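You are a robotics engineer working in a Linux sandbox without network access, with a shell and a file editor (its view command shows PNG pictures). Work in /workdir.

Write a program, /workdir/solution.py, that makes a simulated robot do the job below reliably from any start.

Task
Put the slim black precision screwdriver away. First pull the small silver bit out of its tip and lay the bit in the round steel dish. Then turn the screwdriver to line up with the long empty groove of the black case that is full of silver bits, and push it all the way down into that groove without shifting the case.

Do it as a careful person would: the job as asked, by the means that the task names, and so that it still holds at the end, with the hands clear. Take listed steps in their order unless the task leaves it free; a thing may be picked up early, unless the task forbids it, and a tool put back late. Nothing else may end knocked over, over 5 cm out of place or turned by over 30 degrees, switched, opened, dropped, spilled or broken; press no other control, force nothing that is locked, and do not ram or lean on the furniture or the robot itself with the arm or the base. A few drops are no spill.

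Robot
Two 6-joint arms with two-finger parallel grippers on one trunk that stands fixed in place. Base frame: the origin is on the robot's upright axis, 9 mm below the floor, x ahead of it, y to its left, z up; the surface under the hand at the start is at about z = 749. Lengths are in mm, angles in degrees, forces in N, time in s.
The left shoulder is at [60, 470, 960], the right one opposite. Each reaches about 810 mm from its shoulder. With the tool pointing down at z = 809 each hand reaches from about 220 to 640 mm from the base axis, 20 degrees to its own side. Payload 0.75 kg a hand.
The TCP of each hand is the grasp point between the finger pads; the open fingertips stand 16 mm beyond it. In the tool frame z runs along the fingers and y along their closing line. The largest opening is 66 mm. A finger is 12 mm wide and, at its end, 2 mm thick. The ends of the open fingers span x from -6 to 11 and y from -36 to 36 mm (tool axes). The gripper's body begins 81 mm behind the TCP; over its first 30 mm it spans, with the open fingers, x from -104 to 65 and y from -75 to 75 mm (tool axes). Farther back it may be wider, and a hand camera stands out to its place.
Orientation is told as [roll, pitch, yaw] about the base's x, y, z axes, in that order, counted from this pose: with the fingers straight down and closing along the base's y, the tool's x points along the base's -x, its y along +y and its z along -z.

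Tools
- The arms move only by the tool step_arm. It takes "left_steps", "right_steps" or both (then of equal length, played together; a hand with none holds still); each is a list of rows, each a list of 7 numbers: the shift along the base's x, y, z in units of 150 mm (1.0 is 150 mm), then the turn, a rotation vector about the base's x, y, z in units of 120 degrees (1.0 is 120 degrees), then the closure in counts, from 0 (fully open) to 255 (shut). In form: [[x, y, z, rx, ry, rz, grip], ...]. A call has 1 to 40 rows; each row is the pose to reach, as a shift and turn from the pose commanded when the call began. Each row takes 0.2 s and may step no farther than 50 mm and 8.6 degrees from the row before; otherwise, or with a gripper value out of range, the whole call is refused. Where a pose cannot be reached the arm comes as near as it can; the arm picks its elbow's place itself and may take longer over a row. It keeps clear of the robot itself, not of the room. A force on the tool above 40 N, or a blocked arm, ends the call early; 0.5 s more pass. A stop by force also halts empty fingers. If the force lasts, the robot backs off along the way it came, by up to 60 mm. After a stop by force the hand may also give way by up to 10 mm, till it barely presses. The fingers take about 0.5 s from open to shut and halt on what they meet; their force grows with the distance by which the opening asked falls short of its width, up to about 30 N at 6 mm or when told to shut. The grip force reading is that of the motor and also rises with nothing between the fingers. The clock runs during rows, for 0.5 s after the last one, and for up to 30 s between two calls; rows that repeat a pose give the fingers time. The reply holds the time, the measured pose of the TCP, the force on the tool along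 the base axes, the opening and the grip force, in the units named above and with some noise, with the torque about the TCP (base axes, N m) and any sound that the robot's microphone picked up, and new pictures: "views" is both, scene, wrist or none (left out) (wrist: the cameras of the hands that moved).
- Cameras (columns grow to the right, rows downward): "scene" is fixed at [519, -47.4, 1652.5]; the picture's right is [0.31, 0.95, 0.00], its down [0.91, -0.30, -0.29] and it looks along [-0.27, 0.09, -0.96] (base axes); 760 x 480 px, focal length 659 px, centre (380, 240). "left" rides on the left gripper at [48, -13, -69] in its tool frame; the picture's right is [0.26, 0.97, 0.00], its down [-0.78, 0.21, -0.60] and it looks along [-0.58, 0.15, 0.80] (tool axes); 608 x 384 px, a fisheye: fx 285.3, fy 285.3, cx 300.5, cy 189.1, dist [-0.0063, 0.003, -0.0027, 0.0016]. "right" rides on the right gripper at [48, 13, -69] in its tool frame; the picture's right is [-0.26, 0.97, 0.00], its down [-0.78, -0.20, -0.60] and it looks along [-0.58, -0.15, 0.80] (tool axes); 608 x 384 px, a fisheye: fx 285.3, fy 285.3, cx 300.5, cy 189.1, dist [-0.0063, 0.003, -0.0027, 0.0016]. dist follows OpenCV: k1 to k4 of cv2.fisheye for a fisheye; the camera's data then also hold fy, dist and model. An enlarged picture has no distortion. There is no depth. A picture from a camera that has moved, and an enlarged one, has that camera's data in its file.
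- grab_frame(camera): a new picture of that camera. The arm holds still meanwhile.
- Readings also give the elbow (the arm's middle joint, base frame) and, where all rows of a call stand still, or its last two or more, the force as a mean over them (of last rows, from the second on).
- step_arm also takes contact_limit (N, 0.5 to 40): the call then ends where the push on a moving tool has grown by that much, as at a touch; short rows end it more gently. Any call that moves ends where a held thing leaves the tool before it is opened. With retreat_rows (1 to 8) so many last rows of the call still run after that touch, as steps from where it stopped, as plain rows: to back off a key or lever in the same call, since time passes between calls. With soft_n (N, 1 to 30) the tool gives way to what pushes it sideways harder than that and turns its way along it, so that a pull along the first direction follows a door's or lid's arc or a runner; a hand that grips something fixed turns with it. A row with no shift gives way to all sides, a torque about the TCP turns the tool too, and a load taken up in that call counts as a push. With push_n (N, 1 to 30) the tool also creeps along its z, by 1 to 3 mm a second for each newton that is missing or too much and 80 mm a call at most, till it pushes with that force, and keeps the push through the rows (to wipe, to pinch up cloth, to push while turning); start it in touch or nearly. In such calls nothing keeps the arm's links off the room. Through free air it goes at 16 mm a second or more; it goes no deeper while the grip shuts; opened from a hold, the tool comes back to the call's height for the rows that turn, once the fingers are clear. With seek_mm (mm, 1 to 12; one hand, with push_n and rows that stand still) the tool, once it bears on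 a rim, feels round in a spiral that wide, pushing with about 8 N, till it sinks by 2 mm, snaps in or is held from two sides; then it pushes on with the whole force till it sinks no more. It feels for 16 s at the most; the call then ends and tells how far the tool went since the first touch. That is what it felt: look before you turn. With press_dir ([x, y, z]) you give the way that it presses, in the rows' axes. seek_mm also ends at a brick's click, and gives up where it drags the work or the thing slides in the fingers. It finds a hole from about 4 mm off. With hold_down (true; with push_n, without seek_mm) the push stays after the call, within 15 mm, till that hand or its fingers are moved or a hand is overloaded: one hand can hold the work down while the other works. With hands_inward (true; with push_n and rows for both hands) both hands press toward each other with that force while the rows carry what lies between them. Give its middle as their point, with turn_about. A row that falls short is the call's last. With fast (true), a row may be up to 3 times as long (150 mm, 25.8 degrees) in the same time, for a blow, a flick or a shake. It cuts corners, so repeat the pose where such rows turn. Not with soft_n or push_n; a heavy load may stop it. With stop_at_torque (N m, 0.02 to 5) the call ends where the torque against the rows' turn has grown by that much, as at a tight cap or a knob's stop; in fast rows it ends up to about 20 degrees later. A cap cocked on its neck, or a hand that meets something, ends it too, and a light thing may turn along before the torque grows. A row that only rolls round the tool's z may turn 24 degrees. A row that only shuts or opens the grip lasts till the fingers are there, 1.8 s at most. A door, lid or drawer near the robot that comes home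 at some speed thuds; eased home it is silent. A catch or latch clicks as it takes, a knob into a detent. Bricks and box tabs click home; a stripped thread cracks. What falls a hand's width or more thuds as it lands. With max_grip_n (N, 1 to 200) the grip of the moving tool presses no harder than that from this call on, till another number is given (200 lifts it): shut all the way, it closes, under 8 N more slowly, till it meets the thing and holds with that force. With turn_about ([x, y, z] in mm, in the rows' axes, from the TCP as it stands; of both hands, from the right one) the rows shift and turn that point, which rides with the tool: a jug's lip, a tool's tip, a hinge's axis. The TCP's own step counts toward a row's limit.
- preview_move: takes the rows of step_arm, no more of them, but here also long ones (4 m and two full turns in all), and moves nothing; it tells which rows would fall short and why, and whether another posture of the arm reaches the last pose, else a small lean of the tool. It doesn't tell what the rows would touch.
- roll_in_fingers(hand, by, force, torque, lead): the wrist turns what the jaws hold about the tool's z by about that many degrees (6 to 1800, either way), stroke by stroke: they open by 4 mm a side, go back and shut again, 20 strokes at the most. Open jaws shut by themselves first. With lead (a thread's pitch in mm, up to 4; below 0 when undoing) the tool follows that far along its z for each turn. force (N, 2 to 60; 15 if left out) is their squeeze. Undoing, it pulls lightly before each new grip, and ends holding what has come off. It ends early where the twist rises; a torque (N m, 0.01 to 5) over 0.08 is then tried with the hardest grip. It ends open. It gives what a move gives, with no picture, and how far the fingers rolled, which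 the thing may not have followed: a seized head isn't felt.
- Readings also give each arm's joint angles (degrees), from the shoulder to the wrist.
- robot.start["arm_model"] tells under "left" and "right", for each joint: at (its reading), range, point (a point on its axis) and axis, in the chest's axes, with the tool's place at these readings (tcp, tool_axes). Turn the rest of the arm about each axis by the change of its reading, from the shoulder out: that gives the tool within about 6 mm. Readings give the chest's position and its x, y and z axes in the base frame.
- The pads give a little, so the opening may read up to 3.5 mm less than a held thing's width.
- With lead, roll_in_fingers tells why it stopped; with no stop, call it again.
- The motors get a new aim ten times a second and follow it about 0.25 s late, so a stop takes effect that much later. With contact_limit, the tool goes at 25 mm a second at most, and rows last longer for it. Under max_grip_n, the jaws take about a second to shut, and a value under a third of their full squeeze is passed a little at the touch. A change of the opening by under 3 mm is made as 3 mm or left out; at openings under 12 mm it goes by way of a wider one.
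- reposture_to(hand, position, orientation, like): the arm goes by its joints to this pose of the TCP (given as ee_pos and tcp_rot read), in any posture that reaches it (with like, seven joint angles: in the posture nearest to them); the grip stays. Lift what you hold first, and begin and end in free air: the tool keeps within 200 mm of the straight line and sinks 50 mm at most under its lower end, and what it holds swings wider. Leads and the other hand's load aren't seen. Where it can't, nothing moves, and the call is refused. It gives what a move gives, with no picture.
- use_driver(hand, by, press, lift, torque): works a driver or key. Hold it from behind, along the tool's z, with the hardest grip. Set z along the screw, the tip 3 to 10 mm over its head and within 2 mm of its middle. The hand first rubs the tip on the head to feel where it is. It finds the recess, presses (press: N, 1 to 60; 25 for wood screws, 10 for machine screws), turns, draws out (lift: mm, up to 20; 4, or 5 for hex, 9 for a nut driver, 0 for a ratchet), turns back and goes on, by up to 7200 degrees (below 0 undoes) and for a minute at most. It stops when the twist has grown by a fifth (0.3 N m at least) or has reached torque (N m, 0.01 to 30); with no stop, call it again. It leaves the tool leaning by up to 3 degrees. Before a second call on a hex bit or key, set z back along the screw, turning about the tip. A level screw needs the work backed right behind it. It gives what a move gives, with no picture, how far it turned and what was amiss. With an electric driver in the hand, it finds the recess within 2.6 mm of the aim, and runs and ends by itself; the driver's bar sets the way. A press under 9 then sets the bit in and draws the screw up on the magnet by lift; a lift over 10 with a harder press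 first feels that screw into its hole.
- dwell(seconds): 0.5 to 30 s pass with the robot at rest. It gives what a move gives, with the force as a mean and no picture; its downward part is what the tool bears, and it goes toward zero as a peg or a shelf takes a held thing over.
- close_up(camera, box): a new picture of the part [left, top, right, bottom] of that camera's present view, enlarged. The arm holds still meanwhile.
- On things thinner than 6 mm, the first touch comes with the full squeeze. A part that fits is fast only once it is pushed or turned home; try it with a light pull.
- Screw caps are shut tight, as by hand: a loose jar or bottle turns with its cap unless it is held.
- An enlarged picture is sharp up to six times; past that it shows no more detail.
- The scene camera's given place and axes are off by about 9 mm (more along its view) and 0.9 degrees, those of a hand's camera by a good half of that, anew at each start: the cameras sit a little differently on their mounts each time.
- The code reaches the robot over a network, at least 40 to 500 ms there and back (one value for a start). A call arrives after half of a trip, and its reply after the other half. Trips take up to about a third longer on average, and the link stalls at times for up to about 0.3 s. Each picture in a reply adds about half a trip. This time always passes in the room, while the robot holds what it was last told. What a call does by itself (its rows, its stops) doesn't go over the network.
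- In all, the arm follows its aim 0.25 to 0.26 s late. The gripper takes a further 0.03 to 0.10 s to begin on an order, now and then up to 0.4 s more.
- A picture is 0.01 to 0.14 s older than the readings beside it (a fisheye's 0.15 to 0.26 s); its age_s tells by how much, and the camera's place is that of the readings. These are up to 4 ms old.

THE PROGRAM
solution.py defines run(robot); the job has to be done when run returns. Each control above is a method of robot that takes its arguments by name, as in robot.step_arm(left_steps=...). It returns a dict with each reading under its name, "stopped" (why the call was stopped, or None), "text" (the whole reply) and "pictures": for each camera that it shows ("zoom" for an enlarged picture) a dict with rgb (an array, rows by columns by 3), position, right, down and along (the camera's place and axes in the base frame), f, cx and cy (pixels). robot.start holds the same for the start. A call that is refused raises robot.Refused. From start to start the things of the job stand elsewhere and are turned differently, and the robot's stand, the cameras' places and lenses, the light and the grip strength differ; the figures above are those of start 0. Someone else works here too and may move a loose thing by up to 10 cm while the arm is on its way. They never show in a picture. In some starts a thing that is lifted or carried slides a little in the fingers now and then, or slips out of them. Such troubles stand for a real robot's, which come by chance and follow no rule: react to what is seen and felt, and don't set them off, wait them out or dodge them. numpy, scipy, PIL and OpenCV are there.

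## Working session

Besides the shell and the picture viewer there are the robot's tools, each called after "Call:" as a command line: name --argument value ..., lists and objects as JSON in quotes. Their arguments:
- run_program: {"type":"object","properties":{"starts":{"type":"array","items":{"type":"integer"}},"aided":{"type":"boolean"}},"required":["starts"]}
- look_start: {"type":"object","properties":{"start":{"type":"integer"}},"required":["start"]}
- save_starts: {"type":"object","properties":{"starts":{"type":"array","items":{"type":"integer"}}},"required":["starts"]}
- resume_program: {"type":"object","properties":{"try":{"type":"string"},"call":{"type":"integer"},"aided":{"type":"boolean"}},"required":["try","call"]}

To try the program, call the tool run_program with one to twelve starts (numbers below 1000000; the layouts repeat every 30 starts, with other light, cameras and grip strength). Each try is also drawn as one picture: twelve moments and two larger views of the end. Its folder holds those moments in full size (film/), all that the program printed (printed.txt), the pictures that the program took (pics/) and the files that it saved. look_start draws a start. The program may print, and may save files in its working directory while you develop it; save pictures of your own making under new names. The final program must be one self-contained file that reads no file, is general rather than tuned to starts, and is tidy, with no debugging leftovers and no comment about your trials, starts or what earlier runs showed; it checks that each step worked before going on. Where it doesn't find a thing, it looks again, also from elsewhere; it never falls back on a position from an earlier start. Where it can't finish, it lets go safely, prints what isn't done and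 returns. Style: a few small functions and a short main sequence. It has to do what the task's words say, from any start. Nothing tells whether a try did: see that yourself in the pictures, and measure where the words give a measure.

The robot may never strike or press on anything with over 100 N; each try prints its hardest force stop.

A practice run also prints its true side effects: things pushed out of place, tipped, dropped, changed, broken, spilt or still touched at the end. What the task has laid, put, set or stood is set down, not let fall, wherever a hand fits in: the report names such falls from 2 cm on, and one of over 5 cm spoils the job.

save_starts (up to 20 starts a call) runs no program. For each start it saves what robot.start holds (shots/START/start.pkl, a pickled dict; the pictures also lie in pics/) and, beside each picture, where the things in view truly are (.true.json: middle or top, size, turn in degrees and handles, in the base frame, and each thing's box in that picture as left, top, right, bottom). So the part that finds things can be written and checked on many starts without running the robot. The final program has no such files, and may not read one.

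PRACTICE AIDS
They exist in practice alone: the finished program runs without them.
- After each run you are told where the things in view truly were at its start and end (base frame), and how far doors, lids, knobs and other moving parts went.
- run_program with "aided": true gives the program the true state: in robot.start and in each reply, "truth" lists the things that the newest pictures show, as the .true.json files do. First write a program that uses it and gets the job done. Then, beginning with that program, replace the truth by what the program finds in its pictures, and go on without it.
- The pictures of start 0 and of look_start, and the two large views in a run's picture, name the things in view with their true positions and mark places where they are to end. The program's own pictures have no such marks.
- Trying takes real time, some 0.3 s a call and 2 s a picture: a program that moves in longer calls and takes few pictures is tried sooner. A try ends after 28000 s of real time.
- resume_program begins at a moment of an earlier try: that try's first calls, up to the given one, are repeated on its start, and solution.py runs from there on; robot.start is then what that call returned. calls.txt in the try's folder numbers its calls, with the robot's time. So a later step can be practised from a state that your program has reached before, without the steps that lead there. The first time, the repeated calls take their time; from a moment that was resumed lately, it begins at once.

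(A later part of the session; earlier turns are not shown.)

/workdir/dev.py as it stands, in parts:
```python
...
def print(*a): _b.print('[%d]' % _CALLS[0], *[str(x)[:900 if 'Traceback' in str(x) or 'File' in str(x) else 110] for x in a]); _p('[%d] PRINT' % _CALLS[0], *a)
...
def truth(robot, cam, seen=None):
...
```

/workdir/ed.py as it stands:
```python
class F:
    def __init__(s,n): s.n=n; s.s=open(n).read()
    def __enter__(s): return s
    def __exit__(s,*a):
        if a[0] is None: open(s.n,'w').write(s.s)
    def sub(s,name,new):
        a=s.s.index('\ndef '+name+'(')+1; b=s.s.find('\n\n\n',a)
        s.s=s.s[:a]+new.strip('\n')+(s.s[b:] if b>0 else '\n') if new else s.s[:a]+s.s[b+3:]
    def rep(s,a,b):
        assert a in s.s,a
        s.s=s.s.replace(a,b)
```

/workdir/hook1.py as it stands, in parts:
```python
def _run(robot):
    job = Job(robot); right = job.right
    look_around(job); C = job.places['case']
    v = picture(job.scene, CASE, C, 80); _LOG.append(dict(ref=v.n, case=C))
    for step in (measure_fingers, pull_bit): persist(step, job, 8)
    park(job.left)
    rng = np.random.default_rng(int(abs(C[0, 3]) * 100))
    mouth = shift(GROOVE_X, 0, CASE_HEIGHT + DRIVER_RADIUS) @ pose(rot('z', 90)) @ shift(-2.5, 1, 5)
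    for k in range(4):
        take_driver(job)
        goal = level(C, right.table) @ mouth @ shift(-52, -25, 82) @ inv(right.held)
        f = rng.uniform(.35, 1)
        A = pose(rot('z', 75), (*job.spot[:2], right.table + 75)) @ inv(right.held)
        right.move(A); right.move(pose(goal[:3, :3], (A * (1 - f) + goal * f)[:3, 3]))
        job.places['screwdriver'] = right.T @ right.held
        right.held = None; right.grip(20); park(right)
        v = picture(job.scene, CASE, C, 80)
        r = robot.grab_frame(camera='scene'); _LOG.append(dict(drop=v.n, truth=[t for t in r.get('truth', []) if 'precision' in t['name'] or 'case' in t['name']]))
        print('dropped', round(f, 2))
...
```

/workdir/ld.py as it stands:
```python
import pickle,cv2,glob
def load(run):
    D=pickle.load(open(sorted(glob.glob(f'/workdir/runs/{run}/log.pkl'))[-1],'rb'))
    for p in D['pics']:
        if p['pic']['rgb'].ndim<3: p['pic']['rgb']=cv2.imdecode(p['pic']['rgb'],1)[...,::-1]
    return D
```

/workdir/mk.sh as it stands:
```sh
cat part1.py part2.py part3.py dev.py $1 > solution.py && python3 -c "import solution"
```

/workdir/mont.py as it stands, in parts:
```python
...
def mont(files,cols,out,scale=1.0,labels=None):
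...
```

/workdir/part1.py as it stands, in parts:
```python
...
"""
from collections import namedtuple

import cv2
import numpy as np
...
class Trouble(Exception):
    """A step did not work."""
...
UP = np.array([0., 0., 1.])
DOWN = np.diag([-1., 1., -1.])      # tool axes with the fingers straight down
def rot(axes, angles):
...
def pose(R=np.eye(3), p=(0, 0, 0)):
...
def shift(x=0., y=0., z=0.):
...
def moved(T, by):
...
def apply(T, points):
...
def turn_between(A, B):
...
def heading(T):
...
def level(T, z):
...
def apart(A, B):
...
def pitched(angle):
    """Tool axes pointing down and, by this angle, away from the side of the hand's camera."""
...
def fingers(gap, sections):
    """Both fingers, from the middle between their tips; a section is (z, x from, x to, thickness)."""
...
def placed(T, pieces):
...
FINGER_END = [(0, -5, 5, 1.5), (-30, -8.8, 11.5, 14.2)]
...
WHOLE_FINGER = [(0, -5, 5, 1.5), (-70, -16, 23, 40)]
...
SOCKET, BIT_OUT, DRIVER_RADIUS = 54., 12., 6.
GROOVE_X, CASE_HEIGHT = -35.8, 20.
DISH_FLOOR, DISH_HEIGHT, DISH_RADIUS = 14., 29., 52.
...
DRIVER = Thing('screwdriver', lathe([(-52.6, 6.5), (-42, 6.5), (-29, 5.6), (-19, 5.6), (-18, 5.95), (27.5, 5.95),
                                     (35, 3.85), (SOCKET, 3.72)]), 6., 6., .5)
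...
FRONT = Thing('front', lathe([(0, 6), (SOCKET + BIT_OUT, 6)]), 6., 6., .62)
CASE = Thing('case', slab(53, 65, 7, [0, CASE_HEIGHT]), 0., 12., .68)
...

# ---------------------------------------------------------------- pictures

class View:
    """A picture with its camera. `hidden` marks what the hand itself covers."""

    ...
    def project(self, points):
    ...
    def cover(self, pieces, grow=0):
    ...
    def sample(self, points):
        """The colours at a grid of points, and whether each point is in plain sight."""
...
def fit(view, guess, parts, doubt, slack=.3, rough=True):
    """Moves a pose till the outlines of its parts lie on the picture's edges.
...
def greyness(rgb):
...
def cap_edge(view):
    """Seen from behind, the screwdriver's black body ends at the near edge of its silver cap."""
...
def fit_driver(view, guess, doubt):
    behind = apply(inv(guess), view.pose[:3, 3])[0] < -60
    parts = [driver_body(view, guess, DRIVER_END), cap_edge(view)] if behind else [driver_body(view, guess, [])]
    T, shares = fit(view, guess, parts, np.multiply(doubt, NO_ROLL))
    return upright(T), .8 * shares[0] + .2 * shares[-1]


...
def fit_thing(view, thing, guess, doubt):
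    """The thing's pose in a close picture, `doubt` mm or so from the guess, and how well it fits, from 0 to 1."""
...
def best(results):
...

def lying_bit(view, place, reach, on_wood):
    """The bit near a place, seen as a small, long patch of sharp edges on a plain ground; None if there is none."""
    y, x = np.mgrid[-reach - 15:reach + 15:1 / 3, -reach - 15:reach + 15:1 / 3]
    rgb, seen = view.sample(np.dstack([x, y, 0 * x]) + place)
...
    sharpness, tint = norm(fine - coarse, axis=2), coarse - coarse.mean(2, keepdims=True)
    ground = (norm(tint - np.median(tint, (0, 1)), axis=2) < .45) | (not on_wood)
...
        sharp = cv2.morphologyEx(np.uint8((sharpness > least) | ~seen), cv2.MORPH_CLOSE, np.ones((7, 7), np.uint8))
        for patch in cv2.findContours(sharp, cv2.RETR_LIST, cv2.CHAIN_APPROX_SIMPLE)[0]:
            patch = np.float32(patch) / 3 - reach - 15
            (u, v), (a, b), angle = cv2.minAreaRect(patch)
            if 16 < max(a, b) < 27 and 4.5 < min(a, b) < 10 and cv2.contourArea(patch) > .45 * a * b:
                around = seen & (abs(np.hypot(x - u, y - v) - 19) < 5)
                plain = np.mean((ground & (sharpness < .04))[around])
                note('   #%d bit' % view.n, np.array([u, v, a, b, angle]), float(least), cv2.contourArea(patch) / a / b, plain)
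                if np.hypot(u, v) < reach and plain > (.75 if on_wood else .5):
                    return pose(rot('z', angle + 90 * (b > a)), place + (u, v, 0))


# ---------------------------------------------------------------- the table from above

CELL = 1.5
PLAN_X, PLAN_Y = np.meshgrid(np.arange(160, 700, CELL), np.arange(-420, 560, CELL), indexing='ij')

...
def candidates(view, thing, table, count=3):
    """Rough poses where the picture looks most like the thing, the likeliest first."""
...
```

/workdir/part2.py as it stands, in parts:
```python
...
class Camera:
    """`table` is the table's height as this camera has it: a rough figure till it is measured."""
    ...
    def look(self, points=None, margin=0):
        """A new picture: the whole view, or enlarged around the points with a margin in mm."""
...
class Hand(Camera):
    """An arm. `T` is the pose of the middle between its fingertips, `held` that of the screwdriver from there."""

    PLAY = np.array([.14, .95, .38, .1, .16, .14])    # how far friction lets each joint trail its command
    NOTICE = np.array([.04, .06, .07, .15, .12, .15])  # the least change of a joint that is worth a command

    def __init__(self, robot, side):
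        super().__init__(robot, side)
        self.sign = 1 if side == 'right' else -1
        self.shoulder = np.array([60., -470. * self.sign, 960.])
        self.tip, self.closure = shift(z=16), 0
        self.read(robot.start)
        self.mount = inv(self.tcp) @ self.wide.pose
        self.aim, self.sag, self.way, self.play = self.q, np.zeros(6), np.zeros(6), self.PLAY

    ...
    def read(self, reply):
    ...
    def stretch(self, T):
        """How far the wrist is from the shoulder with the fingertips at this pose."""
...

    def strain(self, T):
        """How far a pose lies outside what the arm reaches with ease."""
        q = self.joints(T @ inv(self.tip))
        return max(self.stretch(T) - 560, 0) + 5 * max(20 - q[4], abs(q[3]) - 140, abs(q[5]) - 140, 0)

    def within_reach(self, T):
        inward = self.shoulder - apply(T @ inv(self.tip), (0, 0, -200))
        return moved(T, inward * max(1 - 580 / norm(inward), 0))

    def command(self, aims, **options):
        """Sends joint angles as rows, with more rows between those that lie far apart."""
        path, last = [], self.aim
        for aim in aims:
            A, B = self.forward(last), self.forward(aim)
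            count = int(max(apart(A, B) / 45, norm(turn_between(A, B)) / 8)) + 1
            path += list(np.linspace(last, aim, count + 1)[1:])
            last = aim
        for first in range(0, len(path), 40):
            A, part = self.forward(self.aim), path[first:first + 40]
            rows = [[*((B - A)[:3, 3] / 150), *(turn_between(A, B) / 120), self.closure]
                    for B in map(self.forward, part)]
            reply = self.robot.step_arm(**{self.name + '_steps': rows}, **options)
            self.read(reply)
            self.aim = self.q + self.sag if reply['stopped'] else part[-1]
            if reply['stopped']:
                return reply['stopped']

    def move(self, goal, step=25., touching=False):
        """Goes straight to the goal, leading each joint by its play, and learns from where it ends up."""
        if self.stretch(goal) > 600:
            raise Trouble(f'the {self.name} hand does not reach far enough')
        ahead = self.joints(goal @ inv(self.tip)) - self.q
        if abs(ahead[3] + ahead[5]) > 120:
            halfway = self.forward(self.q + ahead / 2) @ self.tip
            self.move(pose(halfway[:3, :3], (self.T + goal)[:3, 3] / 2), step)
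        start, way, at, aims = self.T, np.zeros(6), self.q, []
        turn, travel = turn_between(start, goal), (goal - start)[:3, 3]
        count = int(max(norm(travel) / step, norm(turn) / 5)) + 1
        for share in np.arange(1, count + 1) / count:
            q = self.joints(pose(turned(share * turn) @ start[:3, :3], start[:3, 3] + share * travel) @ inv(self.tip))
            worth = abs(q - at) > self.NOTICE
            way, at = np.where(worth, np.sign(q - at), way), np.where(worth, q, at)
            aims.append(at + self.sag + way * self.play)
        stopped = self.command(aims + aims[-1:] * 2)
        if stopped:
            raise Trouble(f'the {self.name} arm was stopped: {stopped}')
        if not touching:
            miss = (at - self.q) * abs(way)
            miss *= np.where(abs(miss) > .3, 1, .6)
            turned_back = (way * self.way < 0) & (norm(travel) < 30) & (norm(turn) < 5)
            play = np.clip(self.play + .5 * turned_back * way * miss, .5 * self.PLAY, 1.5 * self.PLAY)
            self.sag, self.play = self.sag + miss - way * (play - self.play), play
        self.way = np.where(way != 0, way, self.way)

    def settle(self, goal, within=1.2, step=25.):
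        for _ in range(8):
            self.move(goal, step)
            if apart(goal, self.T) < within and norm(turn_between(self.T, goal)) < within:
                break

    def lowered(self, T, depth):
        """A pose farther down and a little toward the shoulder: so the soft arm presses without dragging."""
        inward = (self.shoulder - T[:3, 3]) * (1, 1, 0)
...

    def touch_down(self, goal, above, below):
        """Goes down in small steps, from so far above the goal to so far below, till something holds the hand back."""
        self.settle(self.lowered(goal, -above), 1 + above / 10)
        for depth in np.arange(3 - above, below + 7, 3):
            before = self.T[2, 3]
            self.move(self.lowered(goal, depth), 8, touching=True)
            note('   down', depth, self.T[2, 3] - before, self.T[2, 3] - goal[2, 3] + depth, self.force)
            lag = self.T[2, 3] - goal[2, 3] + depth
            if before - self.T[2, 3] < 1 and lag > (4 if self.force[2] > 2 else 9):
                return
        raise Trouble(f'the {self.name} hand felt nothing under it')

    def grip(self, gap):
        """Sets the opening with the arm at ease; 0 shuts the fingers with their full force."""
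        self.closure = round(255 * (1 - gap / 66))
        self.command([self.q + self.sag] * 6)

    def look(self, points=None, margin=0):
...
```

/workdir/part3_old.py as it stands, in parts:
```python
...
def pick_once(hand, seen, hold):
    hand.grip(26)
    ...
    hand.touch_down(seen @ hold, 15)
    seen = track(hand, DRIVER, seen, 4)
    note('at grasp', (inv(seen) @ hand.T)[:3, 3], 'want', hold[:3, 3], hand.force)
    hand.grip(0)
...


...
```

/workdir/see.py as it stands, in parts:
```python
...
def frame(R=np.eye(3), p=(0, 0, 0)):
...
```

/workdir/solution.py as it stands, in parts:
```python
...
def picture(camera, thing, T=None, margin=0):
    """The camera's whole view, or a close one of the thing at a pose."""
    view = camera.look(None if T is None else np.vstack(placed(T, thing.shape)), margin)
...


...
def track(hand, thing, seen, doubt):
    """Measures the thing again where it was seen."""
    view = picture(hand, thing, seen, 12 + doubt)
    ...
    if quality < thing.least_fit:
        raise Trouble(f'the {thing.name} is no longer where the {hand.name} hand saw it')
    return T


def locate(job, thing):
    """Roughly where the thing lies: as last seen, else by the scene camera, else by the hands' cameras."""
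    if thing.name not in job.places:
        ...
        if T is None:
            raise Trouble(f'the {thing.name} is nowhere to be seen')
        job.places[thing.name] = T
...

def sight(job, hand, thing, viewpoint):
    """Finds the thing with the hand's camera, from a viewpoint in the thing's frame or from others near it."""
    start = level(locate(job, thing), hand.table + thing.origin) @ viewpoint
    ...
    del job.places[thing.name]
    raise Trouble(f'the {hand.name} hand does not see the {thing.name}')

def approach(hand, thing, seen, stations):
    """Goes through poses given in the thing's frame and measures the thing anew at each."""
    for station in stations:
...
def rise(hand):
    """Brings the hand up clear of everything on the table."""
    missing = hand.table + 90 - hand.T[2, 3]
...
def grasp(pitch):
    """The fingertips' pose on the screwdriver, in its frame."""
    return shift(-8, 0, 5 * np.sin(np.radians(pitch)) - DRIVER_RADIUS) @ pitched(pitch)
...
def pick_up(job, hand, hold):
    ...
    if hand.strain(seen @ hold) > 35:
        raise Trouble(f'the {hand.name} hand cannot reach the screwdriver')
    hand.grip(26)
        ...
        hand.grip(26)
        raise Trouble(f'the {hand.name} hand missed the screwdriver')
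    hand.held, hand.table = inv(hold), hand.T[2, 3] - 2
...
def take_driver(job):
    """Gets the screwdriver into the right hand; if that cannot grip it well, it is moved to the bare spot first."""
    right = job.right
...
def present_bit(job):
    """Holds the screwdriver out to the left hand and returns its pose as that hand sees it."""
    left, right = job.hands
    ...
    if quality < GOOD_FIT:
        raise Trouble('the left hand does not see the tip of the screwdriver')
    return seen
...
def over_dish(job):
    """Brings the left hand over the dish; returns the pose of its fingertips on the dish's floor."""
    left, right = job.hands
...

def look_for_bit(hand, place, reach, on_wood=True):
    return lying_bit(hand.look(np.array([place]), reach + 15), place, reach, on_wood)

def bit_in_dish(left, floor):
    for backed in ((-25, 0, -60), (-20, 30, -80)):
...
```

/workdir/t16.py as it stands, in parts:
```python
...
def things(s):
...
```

View /workdir/v/a.png

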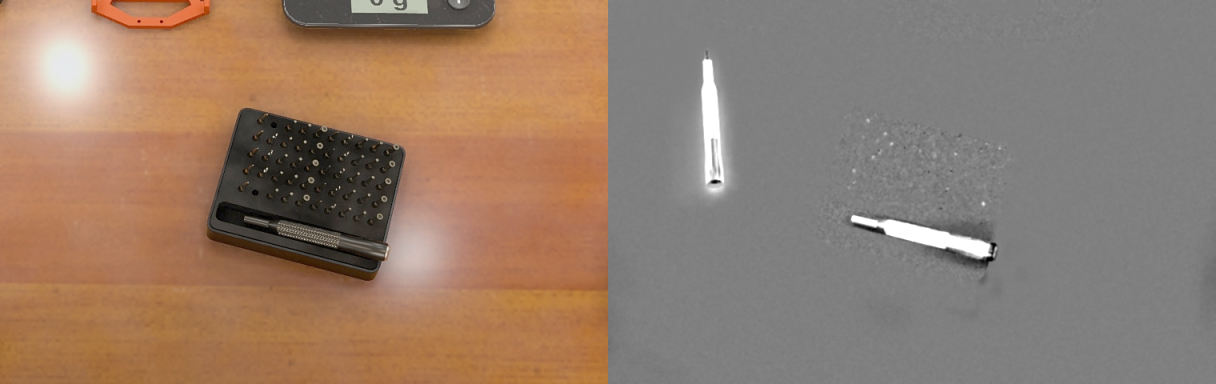

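```bash
cd /workdir && python3 - <<'E'
from ed import F
with F('part1.py') as f:
    f.sub('lying_bit','''
def disc(size):
    return cv2.getStructuringElement(cv2.MORPH_ELLIPSE, (size, size))


def lying_bit(view, place, reach, on_wood):
    """The bit near a place, seen as a small, long patch of sharp edges on a plain ground; None if there is none."""
    y, x = np.mgrid[-reach - 15:reach + 15:1 / 3, -reach - 15:reach + 15:1 / 3]
    rgb, seen = view.sample(np.dstack([x, y, 0 * x]) + place)
    fine, coarse = (cv2.GaussianBlur(np.log(rgb + 40) - .5 * np.log(300 - rgb), (0, 0), width) for width in (1, 2))
    sharpness, warmth = norm(fine - coarse, axis=2), 1 - greyness(cv2.GaussianBlur(rgb, (0, 0), 2))
    foreign = ~seen | on_wood & (warmth < .6 * np.percentile(warmth, 80))
    ground = cv2.dilate(cv2.erode(np.uint8(foreign), disc(31)), disc(49)) == 0
    for least in np.maximum(np.geomspace(.25, .04 if on_wood else .1, 7), 5 * np.median(sharpness)):
        sharp = cv2.morphologyEx(np.uint8(ground & (sharpness > least)), cv2.MORPH_CLOSE, disc(7))
        for patch in cv2.findContours(sharp, cv2.RETR_LIST, cv2.CHAIN_APPROX_SIMPLE)[0]:
            patch = np.float32(patch) / 3 - reach - 15
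            (u, v), (a, b), angle = cv2.minAreaRect(patch)
            away = np.hypot(x - u, y - v)
            shortest = 16 if ground[away < 8].all() else 9
            if shortest < max(a, b) < 27 and 4.5 < min(a, b) < 10 and cv2.contourArea(patch) > .45 * a * b:
                around = ground & (abs(away - 19) < 5)
                plain = np.sum(sharpness[around] < .05) / (around.sum() + 500)
                note('   #%d bit' % view.n, np.array([u, v, a, b, angle]), float(least), cv2.contourArea(patch) / a / b, plain)
                if np.hypot(u, v) < reach and plain > (.75 if on_wood else .5):
                    return pose(rot('z', angle + 90 * (b > a)), place + (u, v, 0))
''')
E
cat > t24.py <<'E'
import sys,time
exec(open('part1.py').read()); exec(open('part2.py').read())
from ld import load
from mont import mont
np.set_printoptions(precision=1,suppress=True,linewidth=170)
def note(*a): global last; last=' '.join('%.2f'%x for x in a[2:])
ims=[];lab=[]
for r,ns in (('028_start1',range(28,35)),('027_start32',[43,44,45]),('027_start46',range(39,44)),('028_start49',None),('028_start2',None)):
    D=load(r)
    import re
    tip=[float(x) for x in re.search(r'tips left \[(.*?)\]',open(f'runs/{r}/notes.txt').read())[1].split()]
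    if ns is None: ns=[int(n) for n in dict.fromkeys(re.findall(r'#(\d+) bit',open(f'runs/{r}/notes.txt').read()))][-4:-1]
    for n in ns:
        v=View(D['pics'][n]['pic']); v.n=n
        e=[e for e in D['log'] if e.get('call',1e9)<=D['pics'][n]['call'] and 'left_ee_pos' in e.get('r',{})][-1]['r']
        T=pose(rot('xyz',e['left_tcp_rot'])@DOWN,e['left_ee_pos'])@shift(*tip)
        v.hidden|=v.cover(placed(T,fingers(e['left_finger_gap'],WHOLE_FINGER)),4)
        z=max(T[2,3]-120,735 if '32' in r else 742)
        h,w=v.hidden.shape; d=v.pose[:3,:3]@np.r_[(np.array([w,h])/2-v.centre)/v.f,1]; p=v.pose[:3,3]+d*(z-v.pose[2,3])/d[2]
        last='';t=time.time()
        b=lying_bit(v,p,70 if T[2,3]-z>90 else 25,True)
        im=np.ascontiguousarray(v.rgb[...,::-1]).astype(np.uint8)
        if b is not None: cv2.line(im,*[tuple(v.project(apply(b,(s,0,0))).astype(int).tolist()) for s in (-25,25)],(255,0,0),3)
        ims.append(cv2.resize(im,(230,230))); lab.append('%d %s'%(n,last if b is not None else '%.1fs'%(time.time()-t)))
mont(ims,7,'v/a.png',1,lab)
E
python3 t24.py
```

```text
(no output)
```

View /workdir/v/a.png

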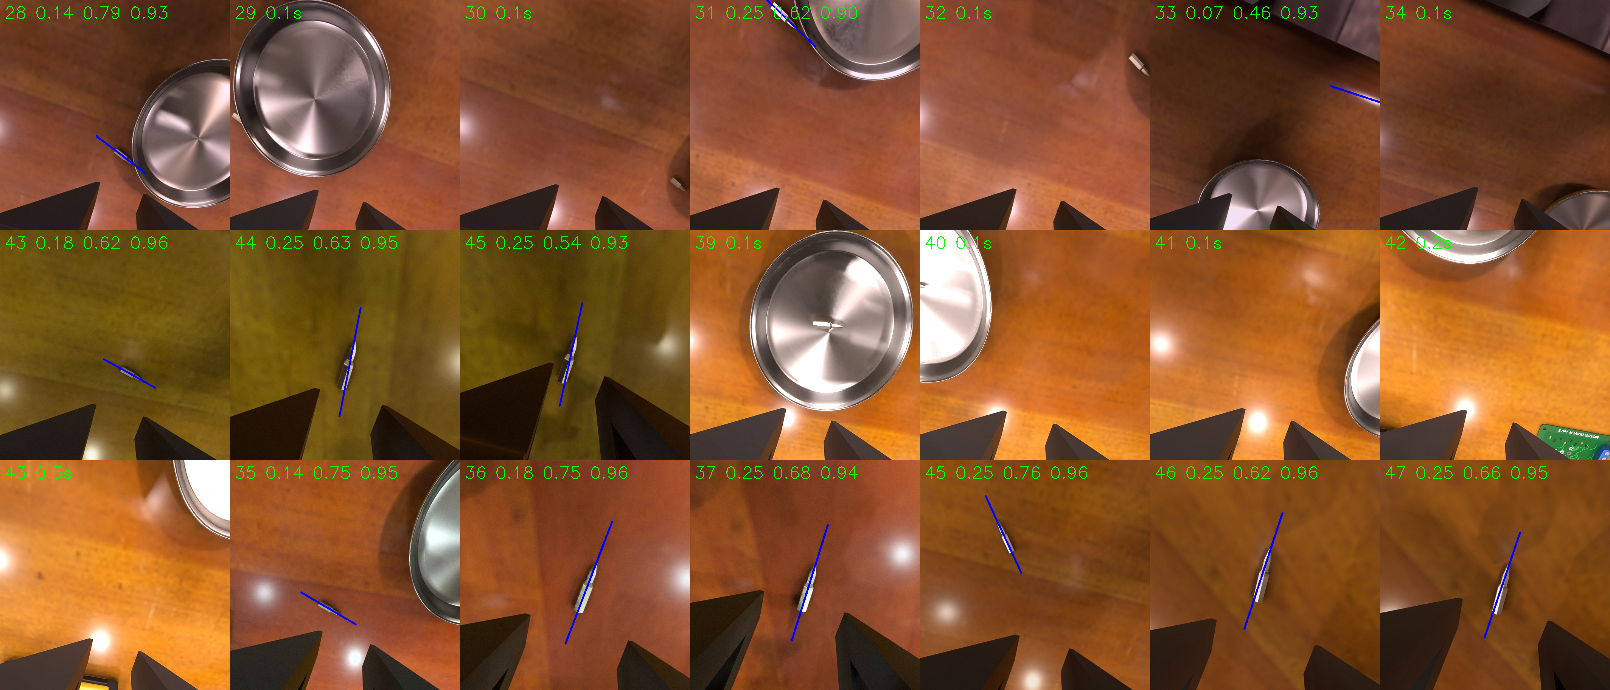

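```bash
cd /workdir && python3 - <<'E'
from ed import F
with F('part1.py') as f:
    f.rep("np.geomspace(.25, .04 if on_wood else .1, 7)","np.geomspace(.25, .09, 7)")
    f.rep("from collections import namedtuple\n","from collections import namedtuple\nfrom itertools import product\n")
    f.rep('''

# ---------------------------------------------------------------- pictures
''','''

def relief(points):
    """The height of the case and its bits under points given in its frame."""
    x, y = points[..., 0], abs(points[..., 1])
    return np.select([(abs(x - 14.5) < 32) & (y < 55), (abs(x - GROOVE_X) < 8) & (y < 60), (abs(x) < 53) & (y < 65)],
                     [35., 7., CASE_HEIGHT])


def resting(driver):
    """The pose in the case's frame at which a screwdriver over this place comes to rest."""
    along, slopes = np.arange(-SOCKET, SOCKET), np.linspace(-.6, .6, 61)
    under = relief(apply(level(driver, 0), np.outer(along, (1, 0, 0)))) + np.where(along < 30, DRIVER_RADIUS, 4)
    heights = (under - np.outer(slopes, along)).max(1)
    lowest = np.argmin(heights - 6 * slopes)
    return level(driver, heights[lowest]) @ pose(rot('y', -np.degrees(np.arctan(slopes[lowest]))))


# ---------------------------------------------------------------- pictures
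''')
    f.rep('''

# ---------------------------------------------------------------- the table from above
''','''

def driver_by_case(before, after, case):
    """The screwdriver's pose in the case's frame, from what has changed between two pictures; None if it is not there."""
    y, x = np.mgrid[-170:170:.5, -170:170:.5]
    points = np.dstack([x, y, 0 * x + CASE_HEIGHT])
    old, new = (np.log(cv2.GaussianBlur(view.sample(apply(case, points))[0][..., 0], (0, 0), 1.5) + 10)
                for view in (before, after))
    change = new - old - np.median(new - old)
    changed = (change < -.5) & (relief(points) == 0) | (change > .25) & (abs(x) < 62) & (abs(y) < 72)
    changed = cv2.morphologyEx(np.uint8(changed), cv2.MORPH_OPEN, disc(7))
    changed = cv2.morphologyEx(changed, cv2.MORPH_CLOSE, disc(25))
    count, labels = cv2.connectedComponents(changed)
    for patch in (points[labels == label] for label in range(1, count)):
        axis = np.linalg.eigh(np.cov(patch.T))[1][:, -1]
        along = (patch - patch.mean(0)) @ axis
        if 75 < np.ptp(along) < 125 and len(patch) / 4 < 18 * np.ptp(along):
            to_middle = axis * (along.min() + along.max()) / 2
            middle, eye = patch.mean(0) + to_middle, apply(inv(case), view.pose[:3, 3])
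            driver = pose(rot('z', np.degrees(np.arctan2(to_middle[1], to_middle[0]))), middle)
            return resting(moved(driver, (eye - middle) * (resting(driver)[2, 3] - CASE_HEIGHT) / eye[2]))


# ---------------------------------------------------------------- the table from above
'''.replace('view.pose[:3, 3]','after.pose[:3, 3]'))
with F('part2.py') as f:
    f.rep("""that is worth a command
""","""that is worth a command
    BULK = [(0, 0, -200), (48, 0, -69), (-42, 0, -95), (0, 67, -95), (0, -67, -95)]  # wrist, camera and gripper
""")
    f.rep("self.aim, self.sag, self.way, self.play = self.q, np.zeros(6), np.zeros(6), self.PLAY","self.aim, self.way, self.play = self.q, np.zeros(6), self.PLAY")
    f.rep('''    def strain(self, T):''','''    def cramp(self, T):
        """How much too near the trunk the hand is at this pose."""
        return 200 - apply(T @ inv(self.tip), self.BULK)[:, 0].min()

    def strain(self, T):''')
    f.rep("return max(self.stretch(T) - 560, 0) + 5 * max(20 - q[4], abs(q[3]) - 140, abs(q[5]) - 140, 0)",
          "wrist = max(20 - q[4], abs(q[3]) - 140, abs(q[5]) - 150, 0)\n        return max(self.stretch(T) - 560, 0) + 2 * max(self.cramp(T) + 12, 0) + 5 * wrist")
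    f.rep("return moved(T, inward * max(1 - 580 / norm(inward), 0))","T = moved(T, inward * max(1 - 580 / norm(inward), 0))\n        return shift(max(self.cramp(T), 0)) @ T")
    f.rep('''        """Sends joint angles as rows, with more rows between those that lie far apart."""''','''        """Sends joint angles as rows, with more rows between those that lie far apart; tells why it ended early."""''')
    f.rep("""            self.aim = self.q + self.sag if reply['stopped'] else part[-1]
""","""            self.aim = self.q if reply['stopped'] else part[-1]
""")
    f.rep("aims.append(at + self.sag + way * self.play)","aims.append(at + way * self.play)")
    f.rep("self.sag, self.play = self.sag + miss - way * (play - self.play), play","self.aim, self.play = self.aim - miss + way * (play - self.play), play")
    f.rep("self.command([self.q + self.sag] * 6)","self.command([self.q] * 6)")
    f.rep("""< within:
                break
""","""< within:
                return
        if apart(goal, self.T) > within + 8:
            raise Trouble(f'the {self.name} hand does not get to its place')
""")
    f.rep("def touch_down(self, goal, above, below):","def touch_down(self, goal, above, below, must_touch=True):")
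    f.rep("np.arange(3 - above, below + 7, 3)","np.arange(3 - above, below + 1, 3)")
    f.rep("        raise Trouble(f'the {self.name} hand felt nothing under it')","        if must_touch:\n            raise Trouble(f'the {self.name} hand felt nothing under it')")
E
cp part3.py part3_old.py; cat > part3.py <<'E'


# ---------------------------------------------------------------- finding things

GOOD_FIT = .62


class Job:
    """The cameras and hands, and what is known of the things."""

    def __init__(self, robot):
        self.scene, self.left, self.right = Camera(robot, 'scene'), Hand(robot, 'left'), Hand(robot, 'right')
        self.robot, self.hands = robot, (self.left, self.right)
        self.places = {}        # where each thing was last seen
        self.spot = None        # a bare place on the table to work over
        self.bare_case = None   # the case's pose for the scene camera, and a picture of it without the screwdriver
        self.pinch = PINCH      # where the left hand is to take the bit
        self.bit_last = None    # where the left hand last had the bit
        self.laid = False       # whether the screwdriver is taken to be in the groove


def picture(camera, thing, T=None, margin=0):
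    """The camera's whole view, or a close one of the thing at a pose."""
    view = camera.look(None if T is None else np.vstack(placed(T, thing.shape)), margin)
    if camera.held is not None and thing is not DRIVER:
        view.hidden |= view.cover(placed(camera.T @ camera.held, DRIVER.shape), 8)
    return view


def find(camera, thing, expected=()):
    """Searches a camera's whole view for the thing, then the places where it is expected; None if it is not there."""
    for guess in [*candidates(picture(camera, thing), thing, camera.table), *expected]:
        view = picture(camera, thing, guess, 25)
        ray = guess[:3, 3] - view.pose[:3, 3]
        T, quality = best(fit_thing(view, thing, moved(guess @ pose(rot('z', turn)), ray * rise / ray[2]), 12)
                          for turn in ((0,) if thing is DISH else (0, 180)) for rise in (0, -22, 22))
        if quality > max(GOOD_FIT, thing.least_fit):
            return T


def track(hand, thing, seen, doubt):
    """Measures the thing again where it was seen."""
    view = picture(hand, thing, seen, 12 + doubt)
    T, quality = best(fit_thing(view, thing, moved(seen, rise * doubt * UP), doubt) for rise in (0, .6, -.6))
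    if quality < thing.least_fit:
        raise Trouble(f'the {thing.name} is no longer where the {hand.name} hand saw it')
    return T


def locate(job, thing):
    """Roughly where the thing lies: as last seen, else by the scene camera, else by the hands' cameras."""
    if thing.name not in job.places:
        park(*job.hands)
        T = find(job.scene, thing)
        for hand in job.hands:
            for side in (250, 50):
                if T is None:
                    hand.move(shift(320, -side * hand.sign, hand.table + 150) @ pitched(0), 45)
                    T = find(hand, thing)
            park(hand)
        if T is None:
            raise Trouble(f'the {thing.name} is nowhere to be seen')
        job.places[thing.name] = T
    return job.places[thing.name]


def sight(job, hand, thing, viewpoint):
    """Finds the thing with the hand's camera, from a viewpoint in the thing's frame or from others near it."""
    expected = level(locate(job, thing), hand.table + thing.origin)
    for aside, rise in ((0, 0), (-50, 30), (50, 70)):
        goal = hand.within_reach(moved(expected @ viewpoint @ shift(y=aside), rise * UP))
        hand.settle(goal, 10, 25 if hand.loaded else 45)
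        T = find(hand, thing, [expected])
        if T is not None:
            job.places[thing.name] = T
            return T
    del job.places[thing.name]
    raise Trouble(f'the {hand.name} hand does not see the {thing.name}')


def approach(hand, thing, seen, stations):
    """Goes through poses given in the thing's frame and measures the thing anew at each."""
    for station in stations:
        before, goal = hand.T, seen @ station
        hand.settle(shift(max(hand.cramp(goal), 0)) @ goal, 1 + apart(station, stations[-1]) / 15)
        seen = track(hand, thing, seen, min(2 + apart(hand.T, before) / 8, 15))
    return seen


# ---------------------------------------------------------------- handling the screwdriver

def rise(hand):
    """Brings the hand up clear of everything on the table."""
    missing = hand.table + 90 - hand.T[2, 3]
    if missing > 25:
        hand.move(hand.within_reach(moved(hand.T, missing * UP)))


def park(*hands):
    """Takes hands aside; with a load they stay over the table."""
    for hand in hands:
        x, y, height = (340, 330, 100) if hand.loaded else (250, 510, 200)
        goal = shift(x, -y * hand.sign, hand.table + height) @ pitched(25 if hand.held is not None else 0)
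        if apart(goal, hand.T) > 40:
            rise(hand)
            hand.move(goal, 25 if hand.loaded else 45)


def grasp(pitch, roll=0, turn=0, along=-8):
    """The fingertips' pose on the screwdriver, in its frame."""
    depth = DRIVER_RADIUS - 5 * np.sin(np.radians(abs(pitch) + abs(roll)))
    return pose(rot('xz', [roll, turn]), (along, 0, 0)) @ shift(z=-depth) @ pitched(pitch)


HOLD = grasp(25)
PINCH = shift(SOCKET + 4.5, 0, -4.5) @ pitched(-48)


def holds_well(hand):
    """Measures how the screwdriver sits in the hand; against black only its cap shows."""
    if not 9 < hand.gap < 14:
        return False
    view = picture(hand, DRIVER, hand.T @ hand.held, 15)
    slid, (cap_fit,) = fit(view, hand.T @ hand.held, [cap_edge(view)], (8, .3, .1, .01, .01, .01))
    T, quality = fit_driver(view, slid, (4, .8, 2, 1, 4, 1))
    note('held q', cap_fit, quality, hand.gap, (inv(slid) @ hand.T)[:3, 3], (inv(T) @ hand.T)[:3, 3], turn_between(pitched(25), inv(T) @ hand.T))
    if quality > .8 or cap_fit > .55:
        hand.held = inv(hand.T) @ (T if quality > .8 else slid)
    hold = inv(hand.held)
    return max(quality, cap_fit) > .5 and apart(hold, HOLD) < 14 and norm(turn_between(hold, HOLD)) < 14


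def check_hold(hand):
    if not holds_well(hand):
        raise Trouble('the screwdriver has shifted in the fingers')


def lift_driver(job, hand, hold):
    hand.grip(0)
    job.places.pop(DRIVER.name, None)
    if not 5.5 < hand.gap < 14:
        hand.grip(26)
        raise Trouble(f'the {hand.name} hand missed the screwdriver')
    hand.held = inv(hold)
    hand.move(moved(hand.T, 45 * UP))


def pick_up(job, hand, hold):
    park(*(other for other in job.hands if other is not hand))
    hand.grip(66)
    seen = sight(job, hand, DRIVER, pose(rot('z', heading(hold @ pitched(0)))) @ shift(-75, 0, 115) @ pitched(8))
    if hand.strain(seen @ hold) > 35:
        raise Trouble(f'the {hand.name} hand cannot reach the screwdriver')
    hand.grip(26)
    seen = approach(hand, DRIVER, seen, [hold @ shift(z=-distance) for distance in (65, 25)])
    hand.touch_down(seen @ hold, 6, 18)
    note('at grasp', (inv(seen) @ hand.T)[:3, 3], 'want', hold[:3, 3], hand.force)
    hand.table = hand.T[2, 3] - 2
    lift_driver(job, hand, hold)


def put_down(job, hand):
    """Sets the screwdriver down on the bare spot, turned to suit this hand and the right one."""
    driver = min((pose(rot('z', turn), (*job.spot[:2], hand.table + DRIVER_RADIUS)) for turn in (20, 40, 0, 60, -20, 80)),
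                 key=lambda T: hand.strain(T @ inv(hand.held)) + job.right.strain(T @ HOLD @ shift(z=-25)))
    place = hand.within_reach(driver @ inv(hand.held))
    hand.move(moved(place, max(50, (hand.T - place)[2, 3]) * UP))
    hand.touch_down(place, 18, 30)
    job.places[DRIVER.name], hand.held = hand.T @ hand.held, None
    hand.grip(26)
    park(hand)


def clear_of_case(T):
    """Whether the open fingers fit at this pose in the case's frame."""
    tips, roots = (np.vstack(fingers(21, [section])) for section in FINGER_END)
    points = apply(T, np.linspace(tips, roots, 16))
    return np.all(points[..., 2] > relief(points) - 2.5)


def nudge(hand, start, end):
    """Pushes with shut fingertips from one pose to another."""
    hand.grip(0)
    for T, height in ((start, 25), (start, 0), (end, 0), (end, 25)):
        hand.settle(moved(T, height * UP), 1.3 + height / 10, 25 if height else 5)


def free_driver(job):
    """If the screwdriver has fallen on the case or against it, brings it to the bare spot."""
    park(*job.hands)
    right, (scene_case, before) = job.right, job.bare_case
    driver = driver_by_case(before, picture(job.scene, CASE, scene_case, 110), scene_case)
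    note('by case', None if driver is None else (driver[:3, 3], round(heading(driver)), driver[2, 0].round(2)))
    truth(job.robot, 'scene')
    if driver is None or all(clear_of_case(driver @ shift(x, y) @ HOLD) for x in (-50, 0, 50) for y in (-8, 8)):
        return
    holds = [(abs(along + 8) + abs(roll) + abs(pitch) / 2, level(driver, apply(driver, (along, 0, 0))[2]) @ grasp(pitch, roll, turn, along))
             for pitch, roll, turn, along in product((0, 15, -15), (0, 20, -20), (0, 180), range(-48, 52, 4))]
    holds = [(cost, hold) for cost, hold in holds if clear_of_case(hold)]
    if not holds and abs(driver[0, 3] - GROOVE_X) < 8 and abs(driver[1, 3]) < 25:
        job.laid = True
        raise Trouble('the screwdriver has fallen into the groove')
    right.grip(50)
    case = sight(job, right, CASE, shift(-20, 0, 120) @ pitched(0))
    if not holds:
        push_past_corner(right, case, driver)
        raise Trouble('the screwdriver lay too close to the case to be gripped')
    _, hold = min(holds, key=lambda choice: choice[0] + 3 * right.strain(case @ choice[1]) + inv(choice[1])[0, 3] / 10)
    note('rescue hold', (inv(driver) @ hold)[:3, 3], turn_between(pitched(0), inv(level(driver, 0)) @ hold))
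    case = sight(job, right, CASE, pose(hold[:3, :3]) @ shift(30, 0, -125))
    right.grip(21)
    for distance in (70, 35):
        with suppress(Trouble):
            case = approach(right, CASE, case, [hold @ shift(z=-distance)])
    right.touch_down(case @ hold, 9, 6, must_touch=False)
    lift_driver(job, right, inv(driver) @ hold)
    put_down(job, right)


def push_past_corner(hand, case, driver):
    """Pushes the screwdriver lengthwise, so that one end stands out beyond the case."""
    middle, axis = driver[:3, 3], level(driver, 0)[:3, 0]
    axis *= np.sign(axis @ middle)
    outward = (middle - axis * (axis @ middle)) * (1, 1, 0)
    across = pose(rot('z', (heading(driver) % 180) - 90), middle + 4 * outward / norm(outward)) @ pitched(0)
    case = approach(hand, CASE, case, [moved(across, 60 * UP - 50 * axis)])
    nudge(hand, *(case @ moved(across, -distance * axis) for distance in (68, 10)))


def take_driver(job):
    """Gets the screwdriver into the right hand; if that cannot grip it well, it is moved to the bare spot first."""
    right = job.right
    for hand in job.hands:
        if hand.held is not None and not (hand is right and holds_well(hand)):
            park(*(other for other in job.hands if other is not hand))
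            put_down(job, hand)
    if right.held is not None:
        return
    if DRIVER.name not in job.places:
        free_driver(job)
    driver = level(locate(job, DRIVER), right.table)
    if right.strain(driver @ HOLD) > 8:
        choices = [(hand, grasp(*angles), -hand.strain(driver @ grasp(*angles)) - abs(angles[1]) - angles[2] / 10)
                   for angles in product((25, 35, 5, -15), (0, 18, -18), (0, 180)) for hand in job.hands]
        hand, hold, _ = max(choices, key=lambda choice: choice[2])
        note('handover', hand.name, turn_between(pitched(0), hold), _)
        pick_up(job, hand, hold)
        put_down(job, hand)
    pick_up(job, right, HOLD)


# ---------------------------------------------------------------- handling the bit

def present_bit(job):
    """Holds the screwdriver out to the left hand and returns its pose as that hand sees it."""
    left, right = job.hands
    right.settle(pose(rot('z', 75), (*job.spot[:2], right.table + 75)) @ inv(right.held), 3)
    check_hold(right)
    driver = right.T @ right.held
    if not left.loaded:
        left.grip(18)
    if apart(left.T, driver @ PINCH) > 150:
        left.move(moved(driver @ PINCH @ shift(z=-90), 60 * UP), 45)
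    left.settle(driver @ PINCH @ shift(z=-80), 3)
    view = picture(left, FRONT, driver, 40)
    seen, quality = best(fit_thing(view, FRONT, driver @ shift(x, y), 15) for x in (0, -20, 20) for y in (0, -20, 20))
    if quality < GOOD_FIT:
        raise Trouble('the left hand does not see the tip of the screwdriver')
    return seen


def over_dish(job):
    """Brings the left hand over the dish; returns the pose of its fingertips on the dish's floor."""
    left, right = job.hands
    dish = locate(job, DISH)
    too_near = 170 - norm((dish - right.T)[:2, 3])
    if too_near > 10:
        right.move(moved(right.T, too_near * rot('z', 75) @ (-1, 0, 0)))
    x, y, _ = dish[:3, 3] - left.shoulder
    floor = pose(rot('z', np.degrees(np.arctan2(y, x)) + 120), DISH_FLOOR * UP) @ pitched(-30)
    dish = sight(job, left, DISH, floor @ shift(-15, 0, -95))
    return approach(left, DISH, dish, [floor @ shift(z=-45)]) @ floor
E
python3 - <<'E'
s=open('/workdir/part3_old.py').read()
import re
def fn(n):
    a=s.index('\ndef '+n+'(')+1; b=s.find('\n\n\n',a); return s[a:b]
for n in ('look_for_bit','bit_in_dish','measure_fingers','pull_bit'): open('/workdir/fn_%s.txt'%n,'w').write(fn(n))
E
cat > t25.py <<'E'
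exec(open('part1.py').read())
from ld import load
np.set_printoptions(precision=1,suppress=True,linewidth=170)
import glob
for d in sorted(glob.glob('runs/029*')):
    D=load(d[5:]); e=[e for e in D['log'] if 'ref' in e][0]; C=e['case']; a=View(D['pics'][e['ref']]['pic'])
    for e in [e for e in D['log'] if 'drop' in e]:
        T=driver_by_case(a,View(D['pics'][e['drop']]['pic']),C)
        g=[t for t in e['truth'] if t['name']=='bit case'][0]; G=pose(rot('z',g['yaw']-180),g['centre'])
        print(d,apply(inv(G),e['truth'][0]['centre'])+(0,0,10),None if T is None else (T[:3,3],heading(T),T[2,0]))
E
python3 t25.py
```

```text
Traceback (most recent call last):
  File "/workdir/t25.py", line 9, in <module>
    g=[t for t in e['truth'] if t['name']=='bit case'][0]; G=pose(rot('z',g['yaw']-180),g['centre'])
      ~~~~~~~~~~~~~~~~~~~~~~~~~~~~~~~~~~~~~~~~~~~~~~~~^^^
IndexError: list index out of range
```

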